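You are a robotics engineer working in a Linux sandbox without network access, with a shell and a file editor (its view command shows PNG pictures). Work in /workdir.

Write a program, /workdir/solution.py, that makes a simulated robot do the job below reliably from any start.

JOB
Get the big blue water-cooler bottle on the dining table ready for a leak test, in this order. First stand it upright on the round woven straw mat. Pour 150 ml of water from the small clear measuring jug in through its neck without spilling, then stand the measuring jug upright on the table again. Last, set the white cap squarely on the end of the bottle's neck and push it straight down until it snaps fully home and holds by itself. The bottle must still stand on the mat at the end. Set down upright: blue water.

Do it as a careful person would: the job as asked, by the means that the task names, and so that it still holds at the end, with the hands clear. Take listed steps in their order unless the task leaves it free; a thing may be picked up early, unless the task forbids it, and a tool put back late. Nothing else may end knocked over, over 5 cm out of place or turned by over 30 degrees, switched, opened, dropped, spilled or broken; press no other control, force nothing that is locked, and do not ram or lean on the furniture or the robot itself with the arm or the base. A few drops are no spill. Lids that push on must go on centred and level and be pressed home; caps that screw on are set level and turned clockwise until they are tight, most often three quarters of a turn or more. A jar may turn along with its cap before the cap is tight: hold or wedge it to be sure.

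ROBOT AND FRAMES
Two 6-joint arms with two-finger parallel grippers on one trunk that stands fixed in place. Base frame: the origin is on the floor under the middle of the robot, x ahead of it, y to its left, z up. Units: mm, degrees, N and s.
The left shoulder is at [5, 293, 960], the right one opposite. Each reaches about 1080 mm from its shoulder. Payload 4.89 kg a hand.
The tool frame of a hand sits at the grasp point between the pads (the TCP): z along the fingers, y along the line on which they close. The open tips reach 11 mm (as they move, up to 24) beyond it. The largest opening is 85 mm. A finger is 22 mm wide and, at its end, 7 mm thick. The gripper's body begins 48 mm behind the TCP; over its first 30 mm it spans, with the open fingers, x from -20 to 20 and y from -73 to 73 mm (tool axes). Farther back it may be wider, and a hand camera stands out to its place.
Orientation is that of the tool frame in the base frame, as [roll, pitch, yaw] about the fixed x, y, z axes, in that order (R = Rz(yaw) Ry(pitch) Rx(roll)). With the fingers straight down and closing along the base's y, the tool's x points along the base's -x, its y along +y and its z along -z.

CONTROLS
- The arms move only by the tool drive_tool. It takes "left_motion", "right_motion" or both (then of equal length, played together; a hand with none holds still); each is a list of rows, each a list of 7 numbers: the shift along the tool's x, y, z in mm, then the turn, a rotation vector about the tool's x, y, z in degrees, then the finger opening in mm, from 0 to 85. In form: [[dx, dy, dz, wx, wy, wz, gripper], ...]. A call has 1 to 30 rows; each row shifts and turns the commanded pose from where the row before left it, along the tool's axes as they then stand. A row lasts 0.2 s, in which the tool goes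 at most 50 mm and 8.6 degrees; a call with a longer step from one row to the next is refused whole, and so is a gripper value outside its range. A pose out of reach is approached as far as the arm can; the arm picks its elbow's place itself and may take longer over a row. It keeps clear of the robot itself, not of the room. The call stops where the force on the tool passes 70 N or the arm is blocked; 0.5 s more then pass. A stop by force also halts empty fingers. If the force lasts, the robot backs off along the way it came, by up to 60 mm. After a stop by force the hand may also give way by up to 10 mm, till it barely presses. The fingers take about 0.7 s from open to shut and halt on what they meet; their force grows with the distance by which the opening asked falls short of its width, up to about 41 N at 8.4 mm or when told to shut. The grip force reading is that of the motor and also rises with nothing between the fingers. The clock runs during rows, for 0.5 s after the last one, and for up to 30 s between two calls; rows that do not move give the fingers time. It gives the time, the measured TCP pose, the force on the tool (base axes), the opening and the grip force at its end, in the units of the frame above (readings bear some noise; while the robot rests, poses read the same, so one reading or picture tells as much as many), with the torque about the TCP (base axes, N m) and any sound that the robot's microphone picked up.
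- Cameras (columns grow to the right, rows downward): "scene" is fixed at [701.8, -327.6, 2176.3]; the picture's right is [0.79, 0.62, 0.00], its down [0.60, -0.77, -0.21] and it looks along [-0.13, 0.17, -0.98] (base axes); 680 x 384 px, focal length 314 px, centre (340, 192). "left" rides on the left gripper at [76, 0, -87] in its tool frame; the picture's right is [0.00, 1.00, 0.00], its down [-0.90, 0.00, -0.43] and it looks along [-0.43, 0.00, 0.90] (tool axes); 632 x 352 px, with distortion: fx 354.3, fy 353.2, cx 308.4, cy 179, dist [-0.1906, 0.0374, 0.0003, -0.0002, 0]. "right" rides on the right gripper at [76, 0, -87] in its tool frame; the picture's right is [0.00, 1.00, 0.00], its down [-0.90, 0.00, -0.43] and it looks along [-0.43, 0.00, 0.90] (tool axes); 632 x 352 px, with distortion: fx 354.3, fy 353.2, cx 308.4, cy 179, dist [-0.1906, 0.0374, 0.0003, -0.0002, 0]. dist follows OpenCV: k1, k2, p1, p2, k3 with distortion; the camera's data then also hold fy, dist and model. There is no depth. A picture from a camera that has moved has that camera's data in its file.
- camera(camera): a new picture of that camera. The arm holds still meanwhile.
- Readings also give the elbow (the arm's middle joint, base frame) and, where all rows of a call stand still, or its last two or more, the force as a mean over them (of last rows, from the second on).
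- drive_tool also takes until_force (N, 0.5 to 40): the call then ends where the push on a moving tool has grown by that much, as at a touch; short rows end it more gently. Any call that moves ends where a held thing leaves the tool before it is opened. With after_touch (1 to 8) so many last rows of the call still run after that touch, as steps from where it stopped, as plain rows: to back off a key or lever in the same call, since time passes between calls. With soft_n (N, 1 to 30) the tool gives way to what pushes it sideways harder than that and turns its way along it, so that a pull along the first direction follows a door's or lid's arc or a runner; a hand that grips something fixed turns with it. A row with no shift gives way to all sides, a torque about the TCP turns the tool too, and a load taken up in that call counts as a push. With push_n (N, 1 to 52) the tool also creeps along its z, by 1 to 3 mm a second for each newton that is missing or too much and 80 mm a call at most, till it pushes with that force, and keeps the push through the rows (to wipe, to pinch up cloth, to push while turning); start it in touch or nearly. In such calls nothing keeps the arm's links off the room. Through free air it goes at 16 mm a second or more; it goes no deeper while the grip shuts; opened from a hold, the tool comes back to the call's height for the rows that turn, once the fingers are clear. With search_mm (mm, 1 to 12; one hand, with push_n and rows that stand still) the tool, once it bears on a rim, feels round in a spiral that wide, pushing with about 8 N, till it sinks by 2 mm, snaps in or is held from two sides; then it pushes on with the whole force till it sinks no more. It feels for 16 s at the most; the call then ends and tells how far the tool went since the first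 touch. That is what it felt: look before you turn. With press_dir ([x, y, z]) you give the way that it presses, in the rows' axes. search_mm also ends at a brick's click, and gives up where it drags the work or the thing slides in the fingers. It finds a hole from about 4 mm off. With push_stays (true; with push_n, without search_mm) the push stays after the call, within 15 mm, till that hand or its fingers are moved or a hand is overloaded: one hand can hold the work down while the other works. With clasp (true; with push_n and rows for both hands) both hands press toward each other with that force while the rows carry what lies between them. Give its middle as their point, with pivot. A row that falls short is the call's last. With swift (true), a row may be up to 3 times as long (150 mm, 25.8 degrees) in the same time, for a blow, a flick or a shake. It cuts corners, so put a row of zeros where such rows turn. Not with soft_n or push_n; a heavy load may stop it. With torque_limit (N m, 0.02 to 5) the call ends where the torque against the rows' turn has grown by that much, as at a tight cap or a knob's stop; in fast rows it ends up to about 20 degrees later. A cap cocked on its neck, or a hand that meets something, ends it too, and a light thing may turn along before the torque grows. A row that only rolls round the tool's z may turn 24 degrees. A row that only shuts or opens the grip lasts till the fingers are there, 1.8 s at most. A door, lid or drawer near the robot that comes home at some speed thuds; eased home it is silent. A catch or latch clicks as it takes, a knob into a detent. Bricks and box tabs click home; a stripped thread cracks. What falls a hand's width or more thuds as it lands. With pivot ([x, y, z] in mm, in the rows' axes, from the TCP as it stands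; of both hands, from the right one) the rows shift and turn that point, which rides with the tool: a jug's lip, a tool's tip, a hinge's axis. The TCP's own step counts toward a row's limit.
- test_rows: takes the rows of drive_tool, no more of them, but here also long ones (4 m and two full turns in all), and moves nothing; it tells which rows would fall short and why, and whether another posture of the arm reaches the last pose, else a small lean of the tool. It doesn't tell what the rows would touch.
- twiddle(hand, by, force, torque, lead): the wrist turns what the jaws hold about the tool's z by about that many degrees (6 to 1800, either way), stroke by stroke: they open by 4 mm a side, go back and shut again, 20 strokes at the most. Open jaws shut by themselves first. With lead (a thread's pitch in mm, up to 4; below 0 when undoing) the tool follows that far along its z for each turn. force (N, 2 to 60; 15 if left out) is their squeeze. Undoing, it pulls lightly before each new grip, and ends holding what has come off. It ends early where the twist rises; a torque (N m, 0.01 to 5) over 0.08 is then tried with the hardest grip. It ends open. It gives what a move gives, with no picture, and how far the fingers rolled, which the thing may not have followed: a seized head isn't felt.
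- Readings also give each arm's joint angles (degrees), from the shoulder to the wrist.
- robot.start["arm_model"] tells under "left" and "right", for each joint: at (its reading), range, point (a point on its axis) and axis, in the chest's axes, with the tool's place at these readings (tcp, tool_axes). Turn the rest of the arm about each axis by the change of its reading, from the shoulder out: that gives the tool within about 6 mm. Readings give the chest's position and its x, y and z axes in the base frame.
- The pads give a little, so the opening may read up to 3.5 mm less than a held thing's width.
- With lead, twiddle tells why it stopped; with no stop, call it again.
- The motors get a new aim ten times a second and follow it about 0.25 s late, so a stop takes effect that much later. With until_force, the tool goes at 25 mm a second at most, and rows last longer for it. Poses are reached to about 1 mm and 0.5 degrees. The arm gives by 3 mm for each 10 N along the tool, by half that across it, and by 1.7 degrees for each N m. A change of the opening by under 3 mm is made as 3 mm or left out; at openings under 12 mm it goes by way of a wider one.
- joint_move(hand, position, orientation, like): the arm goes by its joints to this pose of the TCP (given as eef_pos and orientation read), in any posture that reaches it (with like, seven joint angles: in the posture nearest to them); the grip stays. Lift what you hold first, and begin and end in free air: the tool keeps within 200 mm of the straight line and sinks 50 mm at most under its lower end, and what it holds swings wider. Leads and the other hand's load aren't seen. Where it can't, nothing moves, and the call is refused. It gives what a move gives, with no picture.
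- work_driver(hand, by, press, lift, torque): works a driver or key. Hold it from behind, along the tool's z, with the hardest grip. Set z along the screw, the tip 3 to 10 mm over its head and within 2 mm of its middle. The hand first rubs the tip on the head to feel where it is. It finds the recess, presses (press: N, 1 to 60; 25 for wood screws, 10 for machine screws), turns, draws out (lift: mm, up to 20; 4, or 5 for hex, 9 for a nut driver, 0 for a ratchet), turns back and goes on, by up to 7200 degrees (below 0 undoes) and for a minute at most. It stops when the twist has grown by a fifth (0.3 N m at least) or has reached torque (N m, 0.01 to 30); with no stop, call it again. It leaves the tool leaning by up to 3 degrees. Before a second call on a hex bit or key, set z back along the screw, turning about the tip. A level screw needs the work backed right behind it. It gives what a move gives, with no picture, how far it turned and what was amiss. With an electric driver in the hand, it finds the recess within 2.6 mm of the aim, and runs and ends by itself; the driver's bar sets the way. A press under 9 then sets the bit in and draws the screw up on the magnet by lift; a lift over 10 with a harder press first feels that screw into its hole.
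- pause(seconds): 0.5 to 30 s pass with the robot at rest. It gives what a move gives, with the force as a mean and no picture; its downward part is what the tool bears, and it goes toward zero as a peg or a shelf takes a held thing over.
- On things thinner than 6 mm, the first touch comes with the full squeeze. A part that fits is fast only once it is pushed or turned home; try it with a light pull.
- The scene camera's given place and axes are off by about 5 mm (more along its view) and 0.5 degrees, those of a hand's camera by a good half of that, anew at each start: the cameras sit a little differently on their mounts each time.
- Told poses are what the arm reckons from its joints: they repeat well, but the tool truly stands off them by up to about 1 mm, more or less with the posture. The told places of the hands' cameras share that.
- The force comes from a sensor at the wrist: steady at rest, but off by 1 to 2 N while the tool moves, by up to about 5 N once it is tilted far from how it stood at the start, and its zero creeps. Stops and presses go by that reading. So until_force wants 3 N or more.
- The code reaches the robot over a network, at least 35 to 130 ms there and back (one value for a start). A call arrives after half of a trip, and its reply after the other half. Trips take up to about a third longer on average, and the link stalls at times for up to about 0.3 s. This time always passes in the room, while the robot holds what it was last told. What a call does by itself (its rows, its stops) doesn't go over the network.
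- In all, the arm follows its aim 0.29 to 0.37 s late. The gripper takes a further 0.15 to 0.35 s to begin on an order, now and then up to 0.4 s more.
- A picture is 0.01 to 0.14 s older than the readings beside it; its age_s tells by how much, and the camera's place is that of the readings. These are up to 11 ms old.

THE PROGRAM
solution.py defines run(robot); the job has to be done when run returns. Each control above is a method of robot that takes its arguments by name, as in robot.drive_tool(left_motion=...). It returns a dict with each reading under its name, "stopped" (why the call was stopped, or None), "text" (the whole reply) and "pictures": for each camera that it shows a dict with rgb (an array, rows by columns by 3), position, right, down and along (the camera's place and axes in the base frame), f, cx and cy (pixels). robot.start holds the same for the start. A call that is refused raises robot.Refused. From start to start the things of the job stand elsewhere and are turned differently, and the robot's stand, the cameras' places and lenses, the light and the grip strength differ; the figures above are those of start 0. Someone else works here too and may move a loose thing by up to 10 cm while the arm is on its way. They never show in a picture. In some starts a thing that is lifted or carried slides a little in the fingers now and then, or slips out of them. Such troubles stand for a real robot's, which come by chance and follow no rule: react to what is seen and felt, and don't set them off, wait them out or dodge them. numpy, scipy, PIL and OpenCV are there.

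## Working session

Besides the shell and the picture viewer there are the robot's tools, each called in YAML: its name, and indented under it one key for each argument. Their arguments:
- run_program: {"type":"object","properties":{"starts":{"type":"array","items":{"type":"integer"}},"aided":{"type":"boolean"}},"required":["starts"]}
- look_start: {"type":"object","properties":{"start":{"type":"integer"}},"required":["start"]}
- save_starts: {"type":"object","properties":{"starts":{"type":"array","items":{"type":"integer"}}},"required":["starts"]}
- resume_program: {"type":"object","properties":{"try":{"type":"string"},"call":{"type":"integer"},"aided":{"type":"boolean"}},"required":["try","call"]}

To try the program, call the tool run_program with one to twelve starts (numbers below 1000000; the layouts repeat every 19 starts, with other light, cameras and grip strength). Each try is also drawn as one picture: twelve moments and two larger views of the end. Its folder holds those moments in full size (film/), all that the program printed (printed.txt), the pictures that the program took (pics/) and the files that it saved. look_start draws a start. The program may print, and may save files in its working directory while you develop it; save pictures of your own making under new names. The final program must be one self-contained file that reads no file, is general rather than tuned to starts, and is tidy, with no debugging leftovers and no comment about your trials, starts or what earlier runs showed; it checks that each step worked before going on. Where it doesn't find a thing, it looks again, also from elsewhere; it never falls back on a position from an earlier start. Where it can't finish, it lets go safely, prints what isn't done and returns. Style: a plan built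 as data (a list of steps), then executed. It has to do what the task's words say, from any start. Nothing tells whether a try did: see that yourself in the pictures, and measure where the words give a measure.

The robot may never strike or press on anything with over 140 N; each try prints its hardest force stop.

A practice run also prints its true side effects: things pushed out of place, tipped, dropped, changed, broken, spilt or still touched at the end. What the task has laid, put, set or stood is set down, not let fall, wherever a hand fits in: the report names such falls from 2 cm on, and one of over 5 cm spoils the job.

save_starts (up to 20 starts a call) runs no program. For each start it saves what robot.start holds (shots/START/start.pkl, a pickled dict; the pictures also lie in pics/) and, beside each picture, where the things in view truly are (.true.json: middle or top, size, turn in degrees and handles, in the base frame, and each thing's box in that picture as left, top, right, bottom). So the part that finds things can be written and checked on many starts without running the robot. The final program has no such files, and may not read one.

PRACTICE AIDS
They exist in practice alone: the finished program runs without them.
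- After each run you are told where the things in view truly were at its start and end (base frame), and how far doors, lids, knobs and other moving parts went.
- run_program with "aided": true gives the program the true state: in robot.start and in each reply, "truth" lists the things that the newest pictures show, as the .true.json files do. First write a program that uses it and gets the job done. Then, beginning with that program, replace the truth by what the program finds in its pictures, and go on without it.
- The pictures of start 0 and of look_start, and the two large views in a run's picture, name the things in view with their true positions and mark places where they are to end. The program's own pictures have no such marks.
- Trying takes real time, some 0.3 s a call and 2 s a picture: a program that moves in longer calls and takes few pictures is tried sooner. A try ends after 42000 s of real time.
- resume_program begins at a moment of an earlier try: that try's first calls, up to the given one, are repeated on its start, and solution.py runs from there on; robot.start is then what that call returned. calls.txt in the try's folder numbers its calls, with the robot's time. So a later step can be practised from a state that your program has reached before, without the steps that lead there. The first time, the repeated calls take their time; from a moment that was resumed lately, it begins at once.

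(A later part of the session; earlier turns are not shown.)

```bash
cd /workdir; cat dev/p1_geom.py dev/p2_motion.py
```

```text
import itertools
import math

import cv2
import numpy as np
from scipy import ndimage, optimize
from scipy.spatial.transform import Rotation

UP = np.array([0.0, 0.0, 1.0])
HANDS = ("left", "right")

# What is asked, and the sizes of the things (mm).
POUR_ML = 150.0
TABLE = 755.0
TABLE_MIDDLE, TABLE_REACH = (780.0, 80.0), (400.0, 680.0)
MAT_RADIUS, MAT_HEIGHT = 140.0, 4.0
BOTTLE_RADIUS, BOTTLE_HEIGHT, NECK_RADIUS = 135.0, 478.0, 27.5
BOTTLE_PROFILE = [(129, 0), (133, 20), (133, 316), (131, 333), (127, 349), (119, 363), (106, 375), (89, 380)]
JUG_HEIGHT, JUG_FLOOR, BASE_RADIUS, RIM_RADIUS, BORE_RADIUS, BORE_TAPER = 125.0, 4.0, 40.0, 44.7, 38.5, 0.036
BAR_RADIUS, BAR_HEIGHT = 5.3, 109.0
CAP_RADIUS, CAP_HEIGHT = 31.0, 32.0


# ---------------------------------------------------------------- geometry

def unit(v):
    v = np.asarray(v, float)
    return v / np.linalg.norm(v, axis=-1, keepdims=True)


def heading(deg):
    a = np.radians(deg)
    return np.stack([np.cos(a), np.sin(a), np.zeros_like(a)], -1)


def bearing(v):
    return math.degrees(math.atan2(v[1], v[0]))


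def wrap(deg):
    return (deg + 180.0) % 360.0 - 180.0


def at(xy, z):
    return np.array([xy[0], xy[1], z], float)


def gap(a, b):
    """Horizontal distance between two points."""
    return math.hypot(a[0] - b[0], a[1] - b[1])


def turn(axis, deg):
    return Rotation.from_rotvec(unit(axis) * math.radians(deg)).as_matrix()


def pose(p, R=np.eye(3)):
    T = np.eye(4)
    T[:3, :3], T[:3, 3] = R, p
    return T


def moved(T, shift):
    return pose(T[:3, 3] + shift, T[:3, :3])


def apply(T, points):
    return np.asarray(points, float) @ T[:3, :3].T + T[:3, 3]


def aim(yaw, down, flip=False):
    """Tool axes: fingers toward a heading, dipped, closing level; camera on top unless flipped."""
    h, d = heading(yaw), math.radians(down)
    z = h * math.cos(d) - UP * math.sin(d)
    x = (h * math.sin(d) + UP * math.cos(d)) * (-1 if flip else 1)
    return np.column_stack([x, np.cross(z, x), z])


def between(A, B, n=12):
    """Poses on the straight way from A to B, both included."""
    w = Rotation.from_matrix(A[:3, :3].T @ B[:3, :3]).as_rotvec()
    s = np.linspace(0, 1, n + 1)[:, None]
    T = np.tile(np.eye(4), (n + 1, 1, 1))
    T[:, :3, :3] = A[:3, :3] @ Rotation.from_rotvec(s * w).as_matrix()
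    T[:, :3, 3] = A[:3, 3] + s * (B[:3, 3] - A[:3, 3])
    return T


# ---------------------------------------------------------------- kinematics

CAMERA_AT = np.array([76.0, 0.0, -87.0])
CAMERA_DIP = 25.5


class Kinematics:
    """Closed-form model of one arm (elbow up, wrist not flipped), on arrays of poses."""

    def __init__(self, start, hand):
        model = start["arm_model"][hand]
        point, axis = np.array(model["point"]), np.array(model["axis"])
        self.mirror = np.array([1.0, -1.0 if hand == "left" else 1.0, 1.0])
        self.base = point[0] + start["chest position"]
        self.upper = np.linalg.norm(np.cross(point[3] - point[1], axis[1]))
        self.fore = np.linalg.norm(np.cross(point[4] - point[3], axis[1]))
        self.side = abs((point[5] - point[0]) @ axis[1])
        self.wrist = abs((point[6] - point[5]) @ axis[5])
        self.hand = abs((np.array(model["tcp"]) - point[5]) @ axis[6])
        self.range = np.delete(np.array(model["range"]), 2, 0)

    def joints(self, T):
        """Joint angles for tool poses; NaN where they are out of reach."""
        T = np.asarray(T).reshape(-1, 4, 4)
        x, z = T[:, :3, 0] * self.mirror, T[:, :3, 2] * self.mirror
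        w = (T[:, :3, 3] - self.base) * self.mirror - self.hand * z
        with np.errstate(invalid="ignore"):
            q1 = np.arctan2(w[:, 1], w[:, 0]) - np.arcsin(self.side / np.hypot(w[:, 0], w[:, 1]))
            u, n = heading(np.degrees(q1)), heading(np.degrees(q1) + 90)
            a = unit(np.cross(z, n))
            c = w - self.wrist * a
            r, h = (c * u).sum(1), c[:, 2]
            q3 = np.arccos((r * r + h * h - self.upper ** 2 - self.fore ** 2) / (2 * self.upper * self.fore))
            q2 = np.arctan2(r, h) - np.arctan2(self.fore * np.sin(q3), self.upper + self.fore * np.cos(q3))
            q4 = q2 + q3 - np.arctan2(-a[:, 2], (a * u).sum(1))
            q5 = np.arccos((z * n).sum(1))
            q6 = np.arctan2(-(np.cross(z, a) * x).sum(1), -(a * x).sum(1))
        q = np.degrees(np.stack([q1, q2, q3, q4, q5, q6], 1))
        middle = self.range[3].mean()
        q[:, 3] = middle + wrap(q[:, 3] - middle)
        return q

    def forward(self, q):
        """Tool poses for joint angles, and the corner points of the links."""
        q = np.asarray(q, float).reshape(-1, 6)
        u, n = heading(q[:, 0]), heading(q[:, 0] + 90)
        _, q2, q3, q4, q5, q6 = np.radians(q).T[:, :, None]
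        phi = q2 + q3 - q4
        elbow = self.upper * (np.sin(q2) * u + np.cos(q2) * UP)
        wrist = elbow + self.fore * (np.sin(q2 + q3) * u + np.cos(q2 + q3) * UP)
        a = np.cos(phi) * u - np.sin(phi) * UP
        z = np.cos(q5) * n - np.sin(q5) * (np.sin(phi) * u + np.cos(phi) * UP)
        x = -np.cos(q6) * a - np.sin(q6) * np.cross(z, a)
        w = wrist + self.side * n + self.wrist * a
        corners = np.stack([self.side * n, elbow + self.side * n, elbow, wrist, wrist + self.side * n, w], 1)
        x, z = x * self.mirror, z * self.mirror
        T = np.tile(np.eye(4), (len(q), 1, 1))
        T[:, :3, :3] = np.stack([x, np.cross(z, x), z], 2)
        T[:, :3, 3] = w * self.mirror + self.base + self.hand * z
        return T, corners * self.mirror + self.base

    def ease(self, q):
        """Degrees by which a joint path keeps off its limits, a stretched elbow and a straight wrist."""
        if np.isnan(q).any() or (len(q) > 1 and np.abs(np.diff(q, axis=0)).max() > 60):
            return -1.0
        room = np.minimum(q - self.range[:, 0], self.range[:, 1] - q)
        room[:, 2] = np.minimum(room[:, 2], q[:, 2] - 12)
        room[:, 4] = np.minimum(room[:, 4] - 5, q[:, 4] - 12)
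        return room.min()


# ---------------------------------------------------------------- arms

class Trouble(Exception):
    """A step went wrong; another attempt, from the step `back_to` if one is named, may put it right."""

    def __init__(self, what, back_to=None):
        super().__init__(what)
        self.back_to = back_to


# Balls that wrap the hand: x, y, z in the tool frame, and radius.
HAND_BALLS = np.array([[0, 0, -75, 36], [0, 0, -110, 42], [0, 0, -150, 45], [0, 0, -195, 50],
                       [76, 0, -100, 28], [45, 0, -105, 28]], float)
LINK_RADII = (62, 60, 48, 50, 50)
NO_LOAD = np.zeros((0, 4))
# Changes of the six joints that leave the tool's slope as it is.
SWERVES = np.array([[1, 0, 0, 0, 0, 0], [0, 1, 0, 1, 0, 0], [0, 0, 1, 1, 0, 0], [0, 0, 0, 0, 0, 0.3]])
# Balls that wrap a carried thing: x, y, z from its foot, and radius.
LOADS = {"jug": np.array([[0, 0, 45, 45], [0, 0, 20, 52], [0, 0, 100, 52], [-70, 0, 45, 20], [-70, 0, 97, 20]], float),
         "cap": np.array([[x, y, 16, 18] for x in (-14, 14) for y in (-14, 14)], float),
         "bottle": NO_LOAD}
# For each thing: the opening that goes round it, the opening asked for to hold it, and the width then read.
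# The thin cap is held lightly, so that it stays round.
OPENINGS = {"bottle": 85.0, "jug": 36.0, "cap": 80.0}
SQUEEZES = {"bottle": 0.0, "jug": 0.0, "cap": 55.0}
WIDTHS = {"bottle": 2 * NECK_RADIUS, "jug": 5.0, "cap": 57.0}


def finger_balls(opening):
    half = opening / 2
    one = [[0, half + 2, 4, 9], [0, half + 4, -14, 12], [0, half + 10, -36, 16], [0, half + 12, -62, 20]]
    return np.array(one + [[x, -y, z, r] for x, y, z, r in one], float)


def room_around(points, radii, posts, floor=TABLE):
    """Distances from balls to the table and to upright posts (xy, radius, top)."""
    room = points[..., 2] - floor - radii
    for xy, radius, top in posts:
        side = np.hypot(points[..., 0] - xy[0], points[..., 1] - xy[1]) - radius
        over = points[..., 2] - top
        away = np.where((side > 0) & (over > 0), np.hypot(side, over), np.maximum(side, over))
        room = np.minimum(room, away - radii)
    return room


class Arm:
    """One arm: its readings, its clearance from the room and its moves."""

    def __init__(self, cell, hand):
        self.cell, self.hand = cell, hand
        self.kin = Kinematics(cell.robot.start, hand)
        self.opening = 85.0
        self.mount = np.zeros(6)
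        self.holds, self.grip, self.load = None, None, NO_LOAD

    def read(self, name):
        return np.array(self.cell.state[f"{self.hand}_{name}"], float)

    @property
    def tool(self):
        return pose(self.read("eef_pos"), Rotation.from_euler("xyz", self.read("orientation"), degrees=True).as_matrix())

    @property
    def joints(self):
        q = self.kin.joints(self.tool)
        return np.delete(self.read("joint angles"), 2)[None] if np.isnan(q).any() else q

    @property
    def held(self):
        """The pose of the held thing's foot."""
        return self.tool @ self.grip

    @property
    def other(self):
        return next(arm for arm in self.cell.arms if arm is not self)

    def balls(self, q, opening=None, load=None):
        """Centres and radii of balls that wrap the arm, the hand and what it holds."""
        T, corners = self.kin.forward(q)
        centres, radii = [], []
        for i, radius in enumerate(LINK_RADII):
            s = np.linspace(0, 1, 9 if i in (0, 2) else 3)[None, :, None]
            centres.append(corners[:, i, None] * (1 - s) + corners[:, i + 1, None] * s)
            radii += [radius] * s.size
        local = np.vstack([HAND_BALLS, finger_balls(self.opening if opening is None else opening),
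                           self.load if load is None else load])
        centres.append(np.einsum("nij,kj->nki", T[:, :3, :3], local[:, :3]) + T[:, None, :3, 3])
        return np.concatenate(centres, 1), np.concatenate([radii, local[:, 3]])

    def room(self, q, posts, opening=None, load=None, alone=False, floor=TABLE):
        """Least clearance along a joint path from the table, the posts and the other arm."""
        centres, radii = self.balls(q, opening, load)
        room = room_around(centres, radii, posts, floor).min()
        if not alone:
            theirs, their_radii = self.other.balls(self.other.joints)
            apart = np.linalg.norm(centres[:, :, None] - theirs[0], axis=-1) - radii[:, None] - their_radii
            room = min(room, apart.min() - 15)
        return room

    def rate(self, poses, posts, enough=30.0, **how):
        """How comfortably the tool passes these poses: below zero it cannot, one is all one needs."""
        q = self.kin.joints(poses)
        ease = self.kin.ease(q)
        if ease <= 0:
            return -1.0
        return min(math.sqrt(ease / 30.0), self.room(q, posts, **how) / enough, 1.0)

    def drive(self, rows, **options):
        rows = [[float(v) for v in row] for row in rows]
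        return self.cell.note(self.cell.robot.drive_tool(**{f"{self.hand}_motion": rows}, **options))

    def rows_through(self, poses):
        rows, A = [], self.tool
        for B in poses:
            step = np.linalg.inv(A) @ B
            rows.append([*step[:3, 3], *Rotation.from_matrix(step[:3, :3]).as_rotvec(degrees=True), self.opening])
            A = B
        return rows

    def follow(self, path, speed=220.0, spin=38.0):
        """Lead the tool along a path of poses, starting and ending gently (mm/s, degrees/s)."""
        path = np.concatenate([self.tool[None], np.asarray(path).reshape(-1, 4, 4)])
        turns = Rotation.from_matrix(path[:, :3, :3])
        steps = (turns[:-1].inv() * turns[1:]).as_rotvec()
        time = np.maximum(np.linalg.norm(np.diff(path[:, :3, 3], axis=0), axis=1) / speed,
                          np.degrees(np.linalg.norm(steps, axis=1)) / spin)
        time = np.concatenate([[0], np.cumsum(time + 1e-6)])
        calls = math.ceil(time[-1] / 4.6)
        share = time[-1] / calls
        pace = np.ones(math.ceil(share / 0.2) + 5)
        for i, slow in enumerate((0.15, 0.5, 0.85)):
            pace[i] = pace[-1 - i] = slow
        for call in range(calls):
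            ticks = share * (call + np.cumsum(pace) / pace.sum())
            k = np.clip(np.searchsorted(time, ticks) - 1, 0, len(steps) - 1)
            s = ((ticks - time[k]) / (time[k + 1] - time[k]))[:, None]
            poses = np.tile(np.eye(4), (len(k), 1, 1))
            poses[:, :3, :3] = (turns[k] * Rotation.from_rotvec(steps[k] * s)).as_matrix()
            poses[:, :3, 3] = path[k, :3, 3] * (1 - s) + path[k + 1, :3, 3] * s
            stopped = self.drive(self.rows_through(poses))["stopped"]
            if stopped:
                raise Trouble(f"the {self.hand} arm was stopped: {stopped}")
            if np.linalg.norm(self.tool[:3, 3] - poses[-1, :3, 3]) > 12:
                raise Trouble(f"the {self.hand} arm fell short of its way")

    def line(self, goal, speed=150.0, spin=30.0):
        self.follow(goal, speed, spin)

    def shift(self, by, speed=150.0):
        self.follow(moved(self.tool, by), speed)

    def route(self, goal, posts):
        """A clear joint path to a pose: straight if possible, else over one or two postures in between."""
        start, end = self.joints[0], self.kin.joints(goal)[0]
        if np.isnan(end).any():
            return None
        need = min(35.0, self.room(start, posts) - 3, self.room(end, posts) - 3)
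        chance = np.random.default_rng(0)
        detours = [[]]
        for spread in (8, 16, 30):
            for shares in ([0.5], [0.1], [0.9], [0.15, 0.85]):
                detours += [[start + (end - start) * s + chance.normal(0, spread, 4) @ SWERVES for s in shares]
                            for _ in range(25)]
        ways = sorted((np.array([start, *via, end]) for via in detours),
                      key=lambda way: np.linalg.norm(np.diff(way, axis=0), axis=1).sum())
        ease = min(5.0, self.kin.ease(start[None]) - 1, self.kin.ease(end[None]) - 1)
        for way in ways:
            q = np.concatenate([np.linspace(a, b, 2 + int(np.abs(b - a)[:5].max() / 3 + abs(b - a)[5] / 10))
                                for a, b in zip(way, way[1:])])
            if self.kin.ease(q) >= ease and self.room(q, posts, alone=True) >= need and self.room(q, posts) >= need:
                return q
        return None

    def travel(self, goal, posts, speed=230.0, spin=40.0):
        q = self.route(goal, posts)
        if q is None:
            raise Trouble(f"no clear way for the {self.hand} arm")
        path = self.kin.forward(q)[0]
        if self.holds == "jug":
            lean = np.cross(path[:, :3, :3] @ self.grip[:3, 2], UP)
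            path[:, :3, :3] = Rotation.from_rotvec(lean).as_matrix() @ path[:, :3, :3]
        self.follow(path, speed, spin)

    def park(self, posts):
        self.travel(self.kin.forward([-25, -5, 65, 70, 90, 60])[0][0], posts)

    def jaws(self, opening):
        self.opening = float(opening)
        self.drive([[0, 0, 0, 0, 0, 0, opening]])
        return float(self.read("width"))

    def feel_along(self, path, force=9.0):
        """Lead the tool slowly along a path of poses; it is trouble if it meets anything."""
        poses = [self.tool]
        for goal in path:
            poses += list(between(poses[-1], goal, 1 + int(np.linalg.norm((goal - poses[-1])[:3, 3]) / 12))[1:])
        if self.drive(self.rows_through(poses[1:]), until_force=force)["stopped"]:
            self.line(poses[0], 60)
            raise Trouble(f"the {self.hand} hand met something on its way")

    def lift_force(self):
        return self.read("ft_force")[2]

    def touch_down(self, reach, force=4.0, step=2.0):
        """Lower the tool until it meets something; tell whether it did."""
        count = min(30, math.ceil(reach / step))
        down = self.tool[:3, :3].T @ -UP * reach / count
        return bool(self.drive([[*down, 0, 0, 0, self.opening]] * count, until_force=force)["stopped"])

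    def grasp(self, name, foot):
        """Shut the fingers on a thing whose foot has this pose; `grip` is that pose in the tool frame."""
        self.holds, self.grip = name, np.linalg.inv(self.tool) @ foot
        self.load = np.column_stack([apply(self.grip, LOADS[name][:, :3]), LOADS[name][:, 3]])
        self.jaws(SQUEEZES[name])
        if not self.holding():
            raise Trouble(f"the fingers missed the {name}")

    def holding(self):
        return self.holds is not None and abs(self.read("width") - WIDTHS[self.holds]) < 5 and self.read("grip_force") > 2

    def release(self, back):
        """Open the fingers, and draw them back by so far."""
        opening = OPENINGS[self.holds]
        self.holds, self.grip, self.load = None, None, NO_LOAD
        self.jaws(opening)
        self.line(backed(self.tool, back))

    def set_down(self, height):
        """Lower the held thing until a top at about this height bears it."""
        def over():
            return self.held[2, 3] - height

        if over() > 25:
            self.shift(-UP * (over() - 18), 140)
        for _ in range(5):
            before = over()
            self.touch_down(before + 4, 5.0)
            if over() < 2.5 or before - over() < 1.5:
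                return

    def view(self, masked=True):
        """A picture of the hand's camera; if masked, the part where the fingers may show is left out of fits."""
        data = self.cell.robot.camera(camera=self.hand)["pictures"][self.hand]
        return Picture(data, self.mount, float(self.read("width")) if masked else None)

    def best(self, choices, posts, **how):
        """The easiest of several paths (arrays of poses), each given with a penalty; None if none is clear."""
        here = self.joints[0]

        def merit(choice):
            path, penalty = choice
            rate = self.rate(path, posts, **how)
            return rate - penalty - np.abs(self.kin.joints(path[0]) - here).max() / 900 if rate > 0.35 else -np.inf

        merits = [merit(choice) for choice in choices]
        return choices[int(np.argmax(merits))][0] if max(merits) > -np.inf else None


def viewpoint(target, yaw, down, distance, flip=False):
    """Tool pose whose camera looks at a point from this heading, dip and distance."""
    R = aim(yaw, down + (CAMERA_DIP if flip else -CAMERA_DIP), flip)
    return pose(np.asarray(target) - aim(yaw, down)[:, 2] * distance - R @ CAMERA_AT, R)


def backed(tool, distance):
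    """A tool pose drawn back along its fingers."""
    return moved(tool, -tool[:3, 2] * distance)
```

```bash
cd /workdir; cat dev/p5_job.py
```

```text
# ---------------------------------------------------------------- the work place

class Cell:
    """The robot and what it knows about the things on the table."""

    def __init__(self, robot):
        self.robot, self.state = robot, dict(robot.start)
        self.arms = self.left, self.right = [Arm(self, hand) for hand in HANDS]
        self.place = {}
        self.handle = self.water = self.volume = self.pour_yaw = self.way_in = self.backdrop = None
        self.poured = False

    def note(self, reply):
        self.state.update(reply)
        return reply

    def scene(self):
        return Picture(self.robot.camera(camera="scene")["pictures"]["scene"])

    def posts(self, **instead):
        """The standing things as upright posts; a thing may be put elsewhere, or left out with None."""
        held = {arm.holds: None for arm in self.arms}
        posts = []
        for name, foot in {**self.place, **held, **instead}.items():
            if foot is not None:
                posts += [(foot, radius, foot[2] + top) for radius, top in POSTS[name]]
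                if name == "jug":
                    grip = foot if self.handle is None else foot + heading(self.handle) * 70
                    posts.append((grip, 90 if self.handle is None else 18, TABLE + BAR_HEIGHT + 6))
        return posts

    def overviews(self):
        """Pictures of the whole table: the scene camera's, again with the arms aside, then the hands' own."""
        if not self.place:
            yield self.scene()
        for arm in self.arms:
            arm.park(self.posts())
        yield self.scene()
        for arm, y in ((self.left, 400), (self.right, -250), (self.left, 100)):
            arm.travel(viewpoint([720, y, TABLE], 0, 80, 720), self.posts())
            yield arm.view()
            arm.park(self.posts())

    def survey(self, *names):
        """Find things anywhere on the table."""
        missing = list(names)
        for picture in self.overviews():
            for name in list(missing):
                others = self.posts(**dict.fromkeys(missing)) if name in ("cap", "jug") else ()
                foot = find(picture, name, TABLE_MIDDLE, TABLE_REACH, posts=others)
                if foot is not None:
                    self.place[name] = foot
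                    missing.remove(name)
            if not missing:
                return
        raise Trouble(f"the {' and the '.join(missing)} cannot be seen")

    def see(self, picture, name):
        """Update a thing's place from a hand camera's picture; tell whether it was seen."""
        near = self.place[name]
        foot = find(picture, name, near, 125, near[2])
        if foot is not None:
            self.place[name] = foot
        return foot is not None

    def see_jug(self, picture, name="jug"):
        """As `see`, but with the jug's handle and the surface of its water."""
        self.water = find_water(picture, self.place[name], 125)
        if self.water is not None:
            self.place[name] = at(self.water, TABLE)
        elif not self.see(picture, name):
            return False
        self.handle = find_handle(picture, self.place[name])
        return self.handle is not None

    def home_in(self, arm, name, choices, see=None, instead=None, **how):
        """Go to the start of the best of `choices()` and look, until the thing stands where that path expects it.

        Returns the picture, and the path shifted to where the thing was last seen.
        """
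        failed = []
        for _ in range(5):
            fresh = [(path, penalty + any(np.allclose(path[0, :3, :3], R) for R in failed)) for path, penalty in choices()]
            path = arm.best(fresh, self.posts(**(instead or {})), **how)
            if path is None:
                raise Trouble(f"the {name} is out of the {arm.hand} hand's reach")
            expected = self.place[name]
            arm.travel(path[0], self.posts())
            picture = arm.view()
            if not (see or self.see)(picture, name):
                failed.append(path[0, :3, :3])
                self.survey(name)
            elif gap(expected, self.place[name]) < 30:
                return picture, np.array([moved(tool, self.place[name] - expected) for tool in path])
        raise Trouble(f"the {name} was not seen clearly")


POSTS = {"bottle": [(BOTTLE_RADIUS, 352), (103, 385), (38, 420), (NECK_RADIUS + 1, BOTTLE_HEIGHT + 1)],
         "jug": [(RIM_RADIUS + 1, JUG_HEIGHT)], "cap": [(CAP_RADIUS, CAP_HEIGHT)], "mat": []}


def views_of(target, yaw, down, distance, leeway=180, flips=(False,)):
    """One-pose paths that look at a point, the nearer to this heading the better."""
    return [(viewpoint(target, yaw + off, down, distance, flip)[None], abs(off) / leeway / 3)
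            for off in np.linspace(-leeway, leeway, 13) for flip in flips]


# ---------------------------------------------------------------- getting ready

def find_things(cell):
    cell.survey("bottle", "mat", "cap", "jug")


def true_camera(cell):
    """Look at the cap from three sides to learn how the left hand's camera sits on its mount."""
    arm, pictures, caps = cell.left, [], []
    arm.mount = np.zeros(6)
    for yaw, downs in ((85, (62, 80, 100, 118)), (0, (90, 70, 110)), (-85, (62, 80, 100))):
        picture, _ = cell.home_in(arm, "cap", lambda: [
            (path, penalty + rank / 6) for rank, down in enumerate(downs)
            for path, penalty in views_of(cell.place["cap"] + UP * CAP_HEIGHT, yaw, down, 215, 36)])
        pictures.append(picture)
        caps.append(cell.place["cap"])
    found, misfit = true_mount(pictures, caps)
    if misfit > 2.0:
        raise Trouble("the views of the cap do not agree")
    arm.mount, cell.place["cap"] = found[:6], at(found[6:8], TABLE)


def make_room(cell):
    """Shift the cap and the jug if the bottle would strike them, or keep the hand from them."""
    look_into_jug(cell)
    watch_mat(cell)
    for name, take, put in (("cap", take_cap, put_cap), ("jug", take_jug, put_jug)):
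        if ease_of_taking(cell, name, cell.place[name]) > (0.7 if name == "cap" else 0.38):
            continue
        cell.left.park(cell.posts())
        places = spots(cell.place[name], 450, 30, TABLE)
        size = 60 if name == "cap" else 100
        places = places[bare_wood(cell.scene(), places, size) & (np.abs(places[:, :2] - TABLE_MIDDLE) < TABLE_REACH).all(1)]
        free = (place for place in sorted(places, key=lambda place: gap(place, cell.place[name]))
                if room_around(place + UP * size, size, cell.posts(**{name: None}) + [(cell.place["mat"], 190, 2000)]) >= 0)
        spot = next((place for place in free if ease_of_taking(cell, name, place) > 0.9), None)
        if spot is None:
            raise Trouble(f"there is no free place for the {name}")
        take(cell)
        cell.place[name] = spot
        put(cell)


def ease_of_taking(cell, name, foot):
    """How well a thing at this place stays clear of the bottle, and can be taken once that is on the mat."""
    way = np.linspace(cell.place["bottle"], cell.place["mat"], 40)
    own = cell.posts(**{**dict.fromkeys(cell.place), name: foot})
    if min(gap(xy, centre) - radius for xy, radius, _ in own for centre in way) < BOTTLE_RADIUS + 15:
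        return 0.0
    choices = cap_grasps(foot) if name == "cap" else jug_grasps(foot, cell.handle)
    posts = cell.posts(**{name: None, "bottle": cell.place["mat"]})
    return max(cell.left.rate(path, posts, opening=OPENINGS[name], alone=True, floor=GRASP_FLOOR) for path, _ in choices)


GRASP_FLOOR = TABLE - 22


def reach_for(cell, arm, name, choices, see=None):
    """Bring the open fingers round a thing; returns the path that was chosen."""
    arm.opening = OPENINGS[name]
    return cell.home_in(arm, name, choices, see, {name: None}, floor=GRASP_FLOOR)[1]


# ---------------------------------------------------------------- the bottle

NECK_GRIP_HEIGHT, CARRY_HEIGHT = BOTTLE_HEIGHT - 25, 32.0


def watch_mat(cell):
    """Put the left camera where it sees the mat, also while the bottle comes down on it."""
    cell.home_in(cell.left, "mat", lambda: views_of(cell.place["mat"], -80, 52, 640, 60, (False, True)),
                 instead={"bottle": cell.place["mat"]}, enough=90.0)


def bottle_ways(bottle, mat):
    """Paths for the right hand: in to the neck, over to the mat, and out again."""
    ways = []
    for yaw, swing in itertools.product(range(10, 110, 10), range(-15, 61, 15)):
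        start = pose(bottle + UP * NECK_GRIP_HEIGHT, aim(yaw, 40))
        end = pose(mat + UP * (NECK_GRIP_HEIGHT + MAT_HEIGHT), aim(yaw + swing, 40))
        ways.append((np.array([backed(start, 110), *between(start, end, 4), backed(end, 110)]), abs(swing) / 400))
    return ways


def place_bottle(cell):
    """Carry the bottle by its neck, just above the table, and stand it on the middle of the mat."""
    arm = cell.right
    if gap(cell.place["bottle"], cell.place["mat"]) < ON_MAT:
        return
    watch_mat(cell)
    path = reach_for(cell, arm, "bottle", lambda: bottle_ways(cell.place["bottle"], cell.place["mat"]))
    arm.feel_along(path[:2])
    arm.grasp("bottle", pose(cell.place["bottle"]))
    empty = arm.lift_force()
    arm.shift(UP * CARRY_HEIGHT, 45)
    if not arm.holding() or empty - arm.lift_force() < 3:
        raise Trouble("the bottle did not come up")
    for _ in range(3):
        goal = cell.place["mat"]
        arm.line(pose(goal + UP * (NECK_GRIP_HEIGHT + CARRY_HEIGHT), path[-1, :3, :3]), 110, 15)
        if not arm.holding():
            raise Trouble("the bottle slipped out of the fingers")
        if not cell.see(cell.left.view(), "mat") or gap(goal, cell.place["mat"]) < 12:
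            break
    put_bottle(cell, TABLE + MAT_HEIGHT)


def put_bottle(cell, height=TABLE):
    arm = cell.right
    arm.set_down(height)
    cell.place["bottle"] = at(arm.held[:3, 3], height)
    arm.release(110)


ON_MAT = 22.0


def gauge_neck(cell):
    """Measure the neck from two sides with the left camera; the bottle must stand upright on the mat."""
    cell.right.park(cell.posts())
    arm, foot = cell.left, at(cell.place["bottle"], TABLE + MAT_HEIGHT)
    along = bearing(foot - arm.kin.base)
    pictures = []
    for yaw in (along - 80, along):
        path = arm.best(views_of(foot + UP * (BOTTLE_HEIGHT - 20), yaw, 18, 225, 24, (True, False)), cell.posts())
        if path is None:
            raise Trouble("the neck cannot be seen from two sides")
        arm.travel(path[0], cell.posts())
        pictures.append(arm.view())
    foot = find_neck(pictures, foot)
    if foot is None or gap(foot, cell.place["mat"]) > ON_MAT:
        cell.survey("bottle")
        raise Trouble("the bottle does not stand on the middle of the mat", place_bottle)
    cell.place["bottle"] = foot


def watch_neck(cell):
    """Choose the way of pouring, and put the right camera where it sees that from the side."""
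    arm, foot = cell.right, cell.place["bottle"]
    toward = bearing(cell.left.kin.base - foot)
    cell.pour_yaw = toward + max(range(-30, 31, 10), key=lambda off: min(cell.left.rate(
        np.array([tipped(foot, toward + off, tilt) for tilt in (50, 65, 88)]) @ jug_grip(side),
        cell.posts(), 10.0, opening=5, alone=True) for side in (-1, 1)) - abs(off) / 150)
    middle = foot + UP * (BOTTLE_HEIGHT + 45) - heading(cell.pour_yaw) * 25
    choices = [(path, penalty) for flip, lift in ((False, -35), (True, 35))
               for path, penalty in views_of(middle + UP * lift, cell.pour_yaw - 90, 14, 320, 18, (flip,))]
    path = arm.best(choices, cell.posts())
    if path is None:
        raise Trouble("the right hand cannot watch the neck")
    arm.mount = np.zeros(6)
    arm.travel(path[0], cell.posts())
    picture = arm.view()
    offset = neck_offset(picture, foot)
    if offset is None or np.abs(offset / [14, 14, 1.8]).max() > 1:
        raise Trouble("the neck is not where it was measured", gauge_neck)
    arm.mount[:3] = -picture.axes @ (picture.axes[0] * offset[0] + UP * offset[1])
    cell.backdrop = picture


def side_view(cell):
    """The right camera's picture, which must show the neck where it was measured."""
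    picture = cell.right.view()
    offset = neck_offset(picture, cell.place["bottle"])
    if offset is None or np.abs(offset[:2]).max() > 1.5:
        raise Trouble("the neck is not where it was measured", gauge_neck)
    return picture


# ---------------------------------------------------------------- the jug

PINCH_RADIUS, PINCH_HEIGHT = 42.5, 107.0


def jug_frame(foot, lip):
    """A standing jug's frame: x points to the part of the rim that serves as its lip."""
    return pose(foot, turn(UP, lip))


def jug_grip(side, lean=0.0):
    """The tool's pose in that frame: fingers down astride the wall opposite the lip, the camera to one side."""
    return pose([-PINCH_RADIUS, 0, PINCH_HEIGHT], turn([1, 0, 0], lean) @ aim(90 * side, 90))


def jug_grasps(foot, handle, toward=None):
    """Paths down to the wall beside the handle and up again, best with the lip toward a heading."""
    grasps = []
    for off, side, lean in itertools.product((-110, -80, -50, 50, 80, 110), (-1, 1), (0, -18, 18)):
        lip = handle + 180 + off
        tool = jug_frame(foot, lip) @ jug_grip(side, lean)
        penalty = abs(lean) / 50 + abs(off) / 500 + (0 if toward is None else abs(wrap(lip - toward)) / 500)
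        grasps.append((np.array([backed(tool, 70), tool, moved(tool, UP * 130)]), penalty))
    return grasps


def look_into_jug(cell):
    return cell.home_in(cell.left, "jug", lambda: views_of(cell.place["jug"] + UP * JUG_HEIGHT, 0, 90, 250), cell.see_jug)[0]


def gauge_water(cell):
    """Measure the water in the standing jug, from above and at a slant."""
    arm = cell.left
    above = look_into_jug(cell)
    if cell.water is None:
        raise Trouble("the water in the jug cannot be seen")
    path = arm.best([(path, penalty + rank / 5) for rank, down in enumerate((45, 55, 65))
                     for path, penalty in views_of(cell.water + UP * 15, cell.handle + 90, down, 215)], cell.posts())
    if path is None:
        raise Trouble("the jug cannot be seen at a slant")
    arm.travel(path[0], cell.posts())
    water, share = fit([(picture, "teal", water_outline) for picture in (above, arm.view())], cell.water, 30, (6, 3, 2))
    if share < 0.6:
        raise Trouble("the views of the water do not agree")
    cell.volume = volume_under(water[2] - TABLE)


def take_jug(cell):
    """Pinch the jug's wall: held so, it cannot swing in the fingers as it would on its handle."""
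    arm = cell.left
    for _ in range(3):
        handle = cell.handle
        path = reach_for(cell, arm, "jug", lambda: jug_grasps(cell.place["jug"], handle, cell.pour_yaw), cell.see_jug)
        if abs(wrap(cell.handle - handle)) < 12:
            break
    arm.feel_along(path[:2])
    foot = cell.place["jug"]
    arm.grasp("jug", jug_frame(foot, cell.handle + 180))
    arm.grip = np.linalg.inv(arm.tool) @ jug_frame(foot, bearing(foot - arm.tool[:3, 3]))
    arm.shift(UP * 130, 110)


def put_jug(cell):
    """Stand the jug upright at its place."""
    arm, posts = cell.left, cell.posts()
    stands = [jug_frame(cell.place["jug"], lip) @ np.linalg.inv(arm.grip) for lip in range(0, 360, 15)]
    path = arm.best([(np.array([moved(tool, UP * 130), tool]), 0) for tool in stands], posts, floor=TABLE - 70)
    if path is None:
        raise Trouble("the jug's place is out of reach")
    arm.travel(path[0], posts, 200, 40)
    arm.set_down(TABLE)
    cell.handle = None
    arm.release(70)


# ---------------------------------------------------------------- pouring

LIP = np.array([RIM_RADIUS, 0, JUG_HEIGHT])
POUR = dict(flow=38.0, head=7.0, behind=5.0, clear=4.0, rise=18.0, back=40.0)
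SLICES = np.linspace(JUG_FLOOR, JUG_HEIGHT, 243)


def volume_under(level):
    """Millilitres in the upright jug, filled to this height above its foot."""
    return math.pi * (bore(level) ** 3 - bore(JUG_FLOOR) ** 3) / BORE_TAPER / 3000


def tilt_for(volume, head):
    """The tilt at which so much water stands this high above the jug's lip."""
    tilts = np.radians(np.arange(95, 20, -0.5))[:, None]
    edge = bore(JUG_HEIGHT) + ((SLICES - JUG_HEIGHT) * np.cos(tilts) - head) / np.sin(tilts)
    u = np.clip(edge / bore(SLICES), -1, 1)
    wet = bore(SLICES) ** 2 * (np.arccos(u) - u * np.sqrt(1 - u * u))
    return np.interp(volume, wet.mean(1) * (JUG_HEIGHT - JUG_FLOOR) / 1000, np.degrees(tilts[:, 0]))


def tipped(bottle, yaw, tilt):
    """The jug's pose with its lip just over the neck and its wall clear of the neck's rim."""
    over = POUR["clear"] + (NECK_RADIUS - POUR["behind"]) / math.tan(math.radians(np.clip(tilt + 2, 40, 90)))
    lip = bottle + UP * (BOTTLE_HEIGHT + over) - heading(yaw) * POUR["behind"]
    R = turn(UP, yaw) @ turn([0, 1, 0], tilt)
    return pose(lip - R @ LIP, R)


def pouring(cell, tilt, shift=(0, 0, 0)):
    """The tool's pose for that."""
    return moved(tipped(cell.place["bottle"], cell.pour_yaw, tilt), shift) @ np.linalg.inv(cell.left.grip)


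def ready_tilt(cell):
    """A tilt safely short of that at which the water starts to run."""
    return tilt_for(cell.volume, 0) - 9


def way_to_neck(cell):
    """From upright beside the bottle, up and over to its neck, tilting short of pouring."""
    ready, ways = ready_tilt(cell), []

    def beside(share, off, out, up):
        return pouring(cell, ready * share, heading(cell.pour_yaw - off) * out + UP * up)

    for start, off in itertools.product(((90, 190, 70), (70, 230, 0), (45, 290, -130), (35, 310, -210)), (90, 60, 38)):
        way = [beside(0, *start), beside(0.7, off, 170, 40), beside(1, max(off, 70), 85, 24), beside(1, 0, 0, 22)]
        ways.append((np.concatenate([between(a, b, 3)[:-1] for a, b in zip(way, way[1:])] + [way[-1:]]), (90 - off) / 500))
    path = cell.left.best(ways, cell.posts(), enough=14.0)
    if path is None:
        raise Trouble("there is no way to the neck with the jug", take_jug)
    return path


def jug_outline(frame, eye):
    """The sides and the rim of the jug in this pose."""
    heights = np.linspace(14, JUG_HEIGHT - 10, 24)
    radii = np.interp(heights, [0, JUG_HEIGHT], [BASE_RADIUS, RIM_RADIUS]) - 0.5
    sides = flanks(np.zeros(3), radii, heights, apply(np.linalg.inv(frame), eye))
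    return apply(frame, np.concatenate([sides, ring(UP * JUG_HEIGHT, RIM_RADIUS - 0.5, 24)]))


def bring_jug(cell):
    """Bring the jug's lip over the neck, and see from the side how it now sits in the fingers."""
    arm = cell.left
    way = cell.way_in = way_to_neck(cell)
    arm.travel(way[0], cell.posts(), 150, 30)
    side_view(cell)
    arm.follow(way[1:], 120, 18)
    picture = side_view(cell)
    picture.rgb -= cell.backdrop.rgb * np.median((picture.rgb + 5) / (cell.backdrop.rgb + 5))
    slip = find_slip(picture, pose(arm.tool[:3, 3], arm.held[:3, :3]), jug_outline(arm.held, picture.eye), (7, 17, 7))
    if slip is None:
        raise Trouble("the jug is not seen over the neck", watch_neck)
    arm.grip = np.linalg.inv(arm.tool) @ slip @ arm.held


def pour(cell):
    arm = cell.left
    p, ready = POUR, ready_tilt(cell)
    arm.line(pouring(cell, ready), 40, 10)
    count = round(POUR_ML / p["flow"] / 0.2)
    tilts = list(tilt_for(cell.volume - np.linspace(0, POUR_ML, count + 1), p["head"]))
    rise = math.ceil((tilts[0] - ready) / p["rise"] / 0.2)
    tilts = list(np.linspace(ready, tilts[0], rise + 1)[1:-1]) + tilts
    tilts += [tilts[-1] - p["back"] * 0.2 * i for i in (1, 2, 3)]
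    print("tilts", len(tilts), np.round(tilts, 1))
    arm.drive(arm.rows_through([pouring(cell, t) for t in tilts[-30:]]))
    cell.poured = True


def return_jug(cell):
    arm = cell.left
    if arm.held[2, 2] < 0.95:
        arm.follow(cell.way_in[::-1], 200, 35)
    put_jug(cell)


# ---------------------------------------------------------------- the cap

CAP_GRIP_HEIGHT = 24.0


def cap_grasps(foot):
    tools = [(pose(foot + UP * CAP_GRIP_HEIGHT, aim(yaw, 45)), abs(yaw) / 300) for yaw in range(-105, 106, 15)]
    return [(np.array([backed(tool, 65), tool, moved(tool, UP * 90)]), penalty) for tool, penalty in tools]


def take_cap(cell):
    arm = cell.left
    path = reach_for(cell, arm, "cap", lambda: cap_grasps(cell.place["cap"]))
    arm.feel_along(path[:2])
    arm.grasp("cap", pose(arm.tool[:3, 3] * [1, 1, 0] + UP * TABLE, turn(UP, bearing(arm.tool[:3, 2]))))
    arm.shift(UP * 90, 150)
    if not arm.holding():
        raise Trouble("the cap slipped out of the fingers")


def cap_poses(cell, foot, yaws):
    """Tool poses that hold the cap level with its foot at this point."""
    return [pose(foot, turn(UP, yaw)) @ np.linalg.inv(cell.left.grip) for yaw in yaws]


def put_cap(cell):
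    arm = cell.left
    tools = cap_poses(cell, cell.place["cap"], range(-105, 106, 15))
    path = arm.best([(np.array([moved(tool, UP * 90), tool, backed(tool, 65)]), 0) for tool in tools], cell.posts(),
                    load=NO_LOAD, opening=OPENINGS["cap"], floor=GRASP_FLOOR)
    if path is None:
        raise Trouble("the cap's place is out of reach")
    arm.travel(path[0], cell.posts())
    arm.set_down(TABLE)
    arm.release(65)


def bring_cap(cell):
    """Hold the cap level just over the neck, and see how it now sits in the fingers."""
    arm = cell.left
    top = cell.place["bottle"] + UP * BOTTLE_HEIGHT
    tools = cap_poses(cell, top, range(-105, 46, 15))
    path = arm.best([(np.array([moved(tool, UP * 40), moved(tool, -UP * 30)]), 0) for tool in tools],
                    cell.posts(bottle=cell.place["bottle"] - UP * 60), load=NO_LOAD, opening=62)
    if path is None:
        raise Trouble("the neck is out of reach with the cap")
    arm.travel(path[0], cell.posts())
    if not arm.holding():
        raise Trouble("the cap slipped out of the fingers", take_cap)
    arm.view(False)
    side_view(cell)
```

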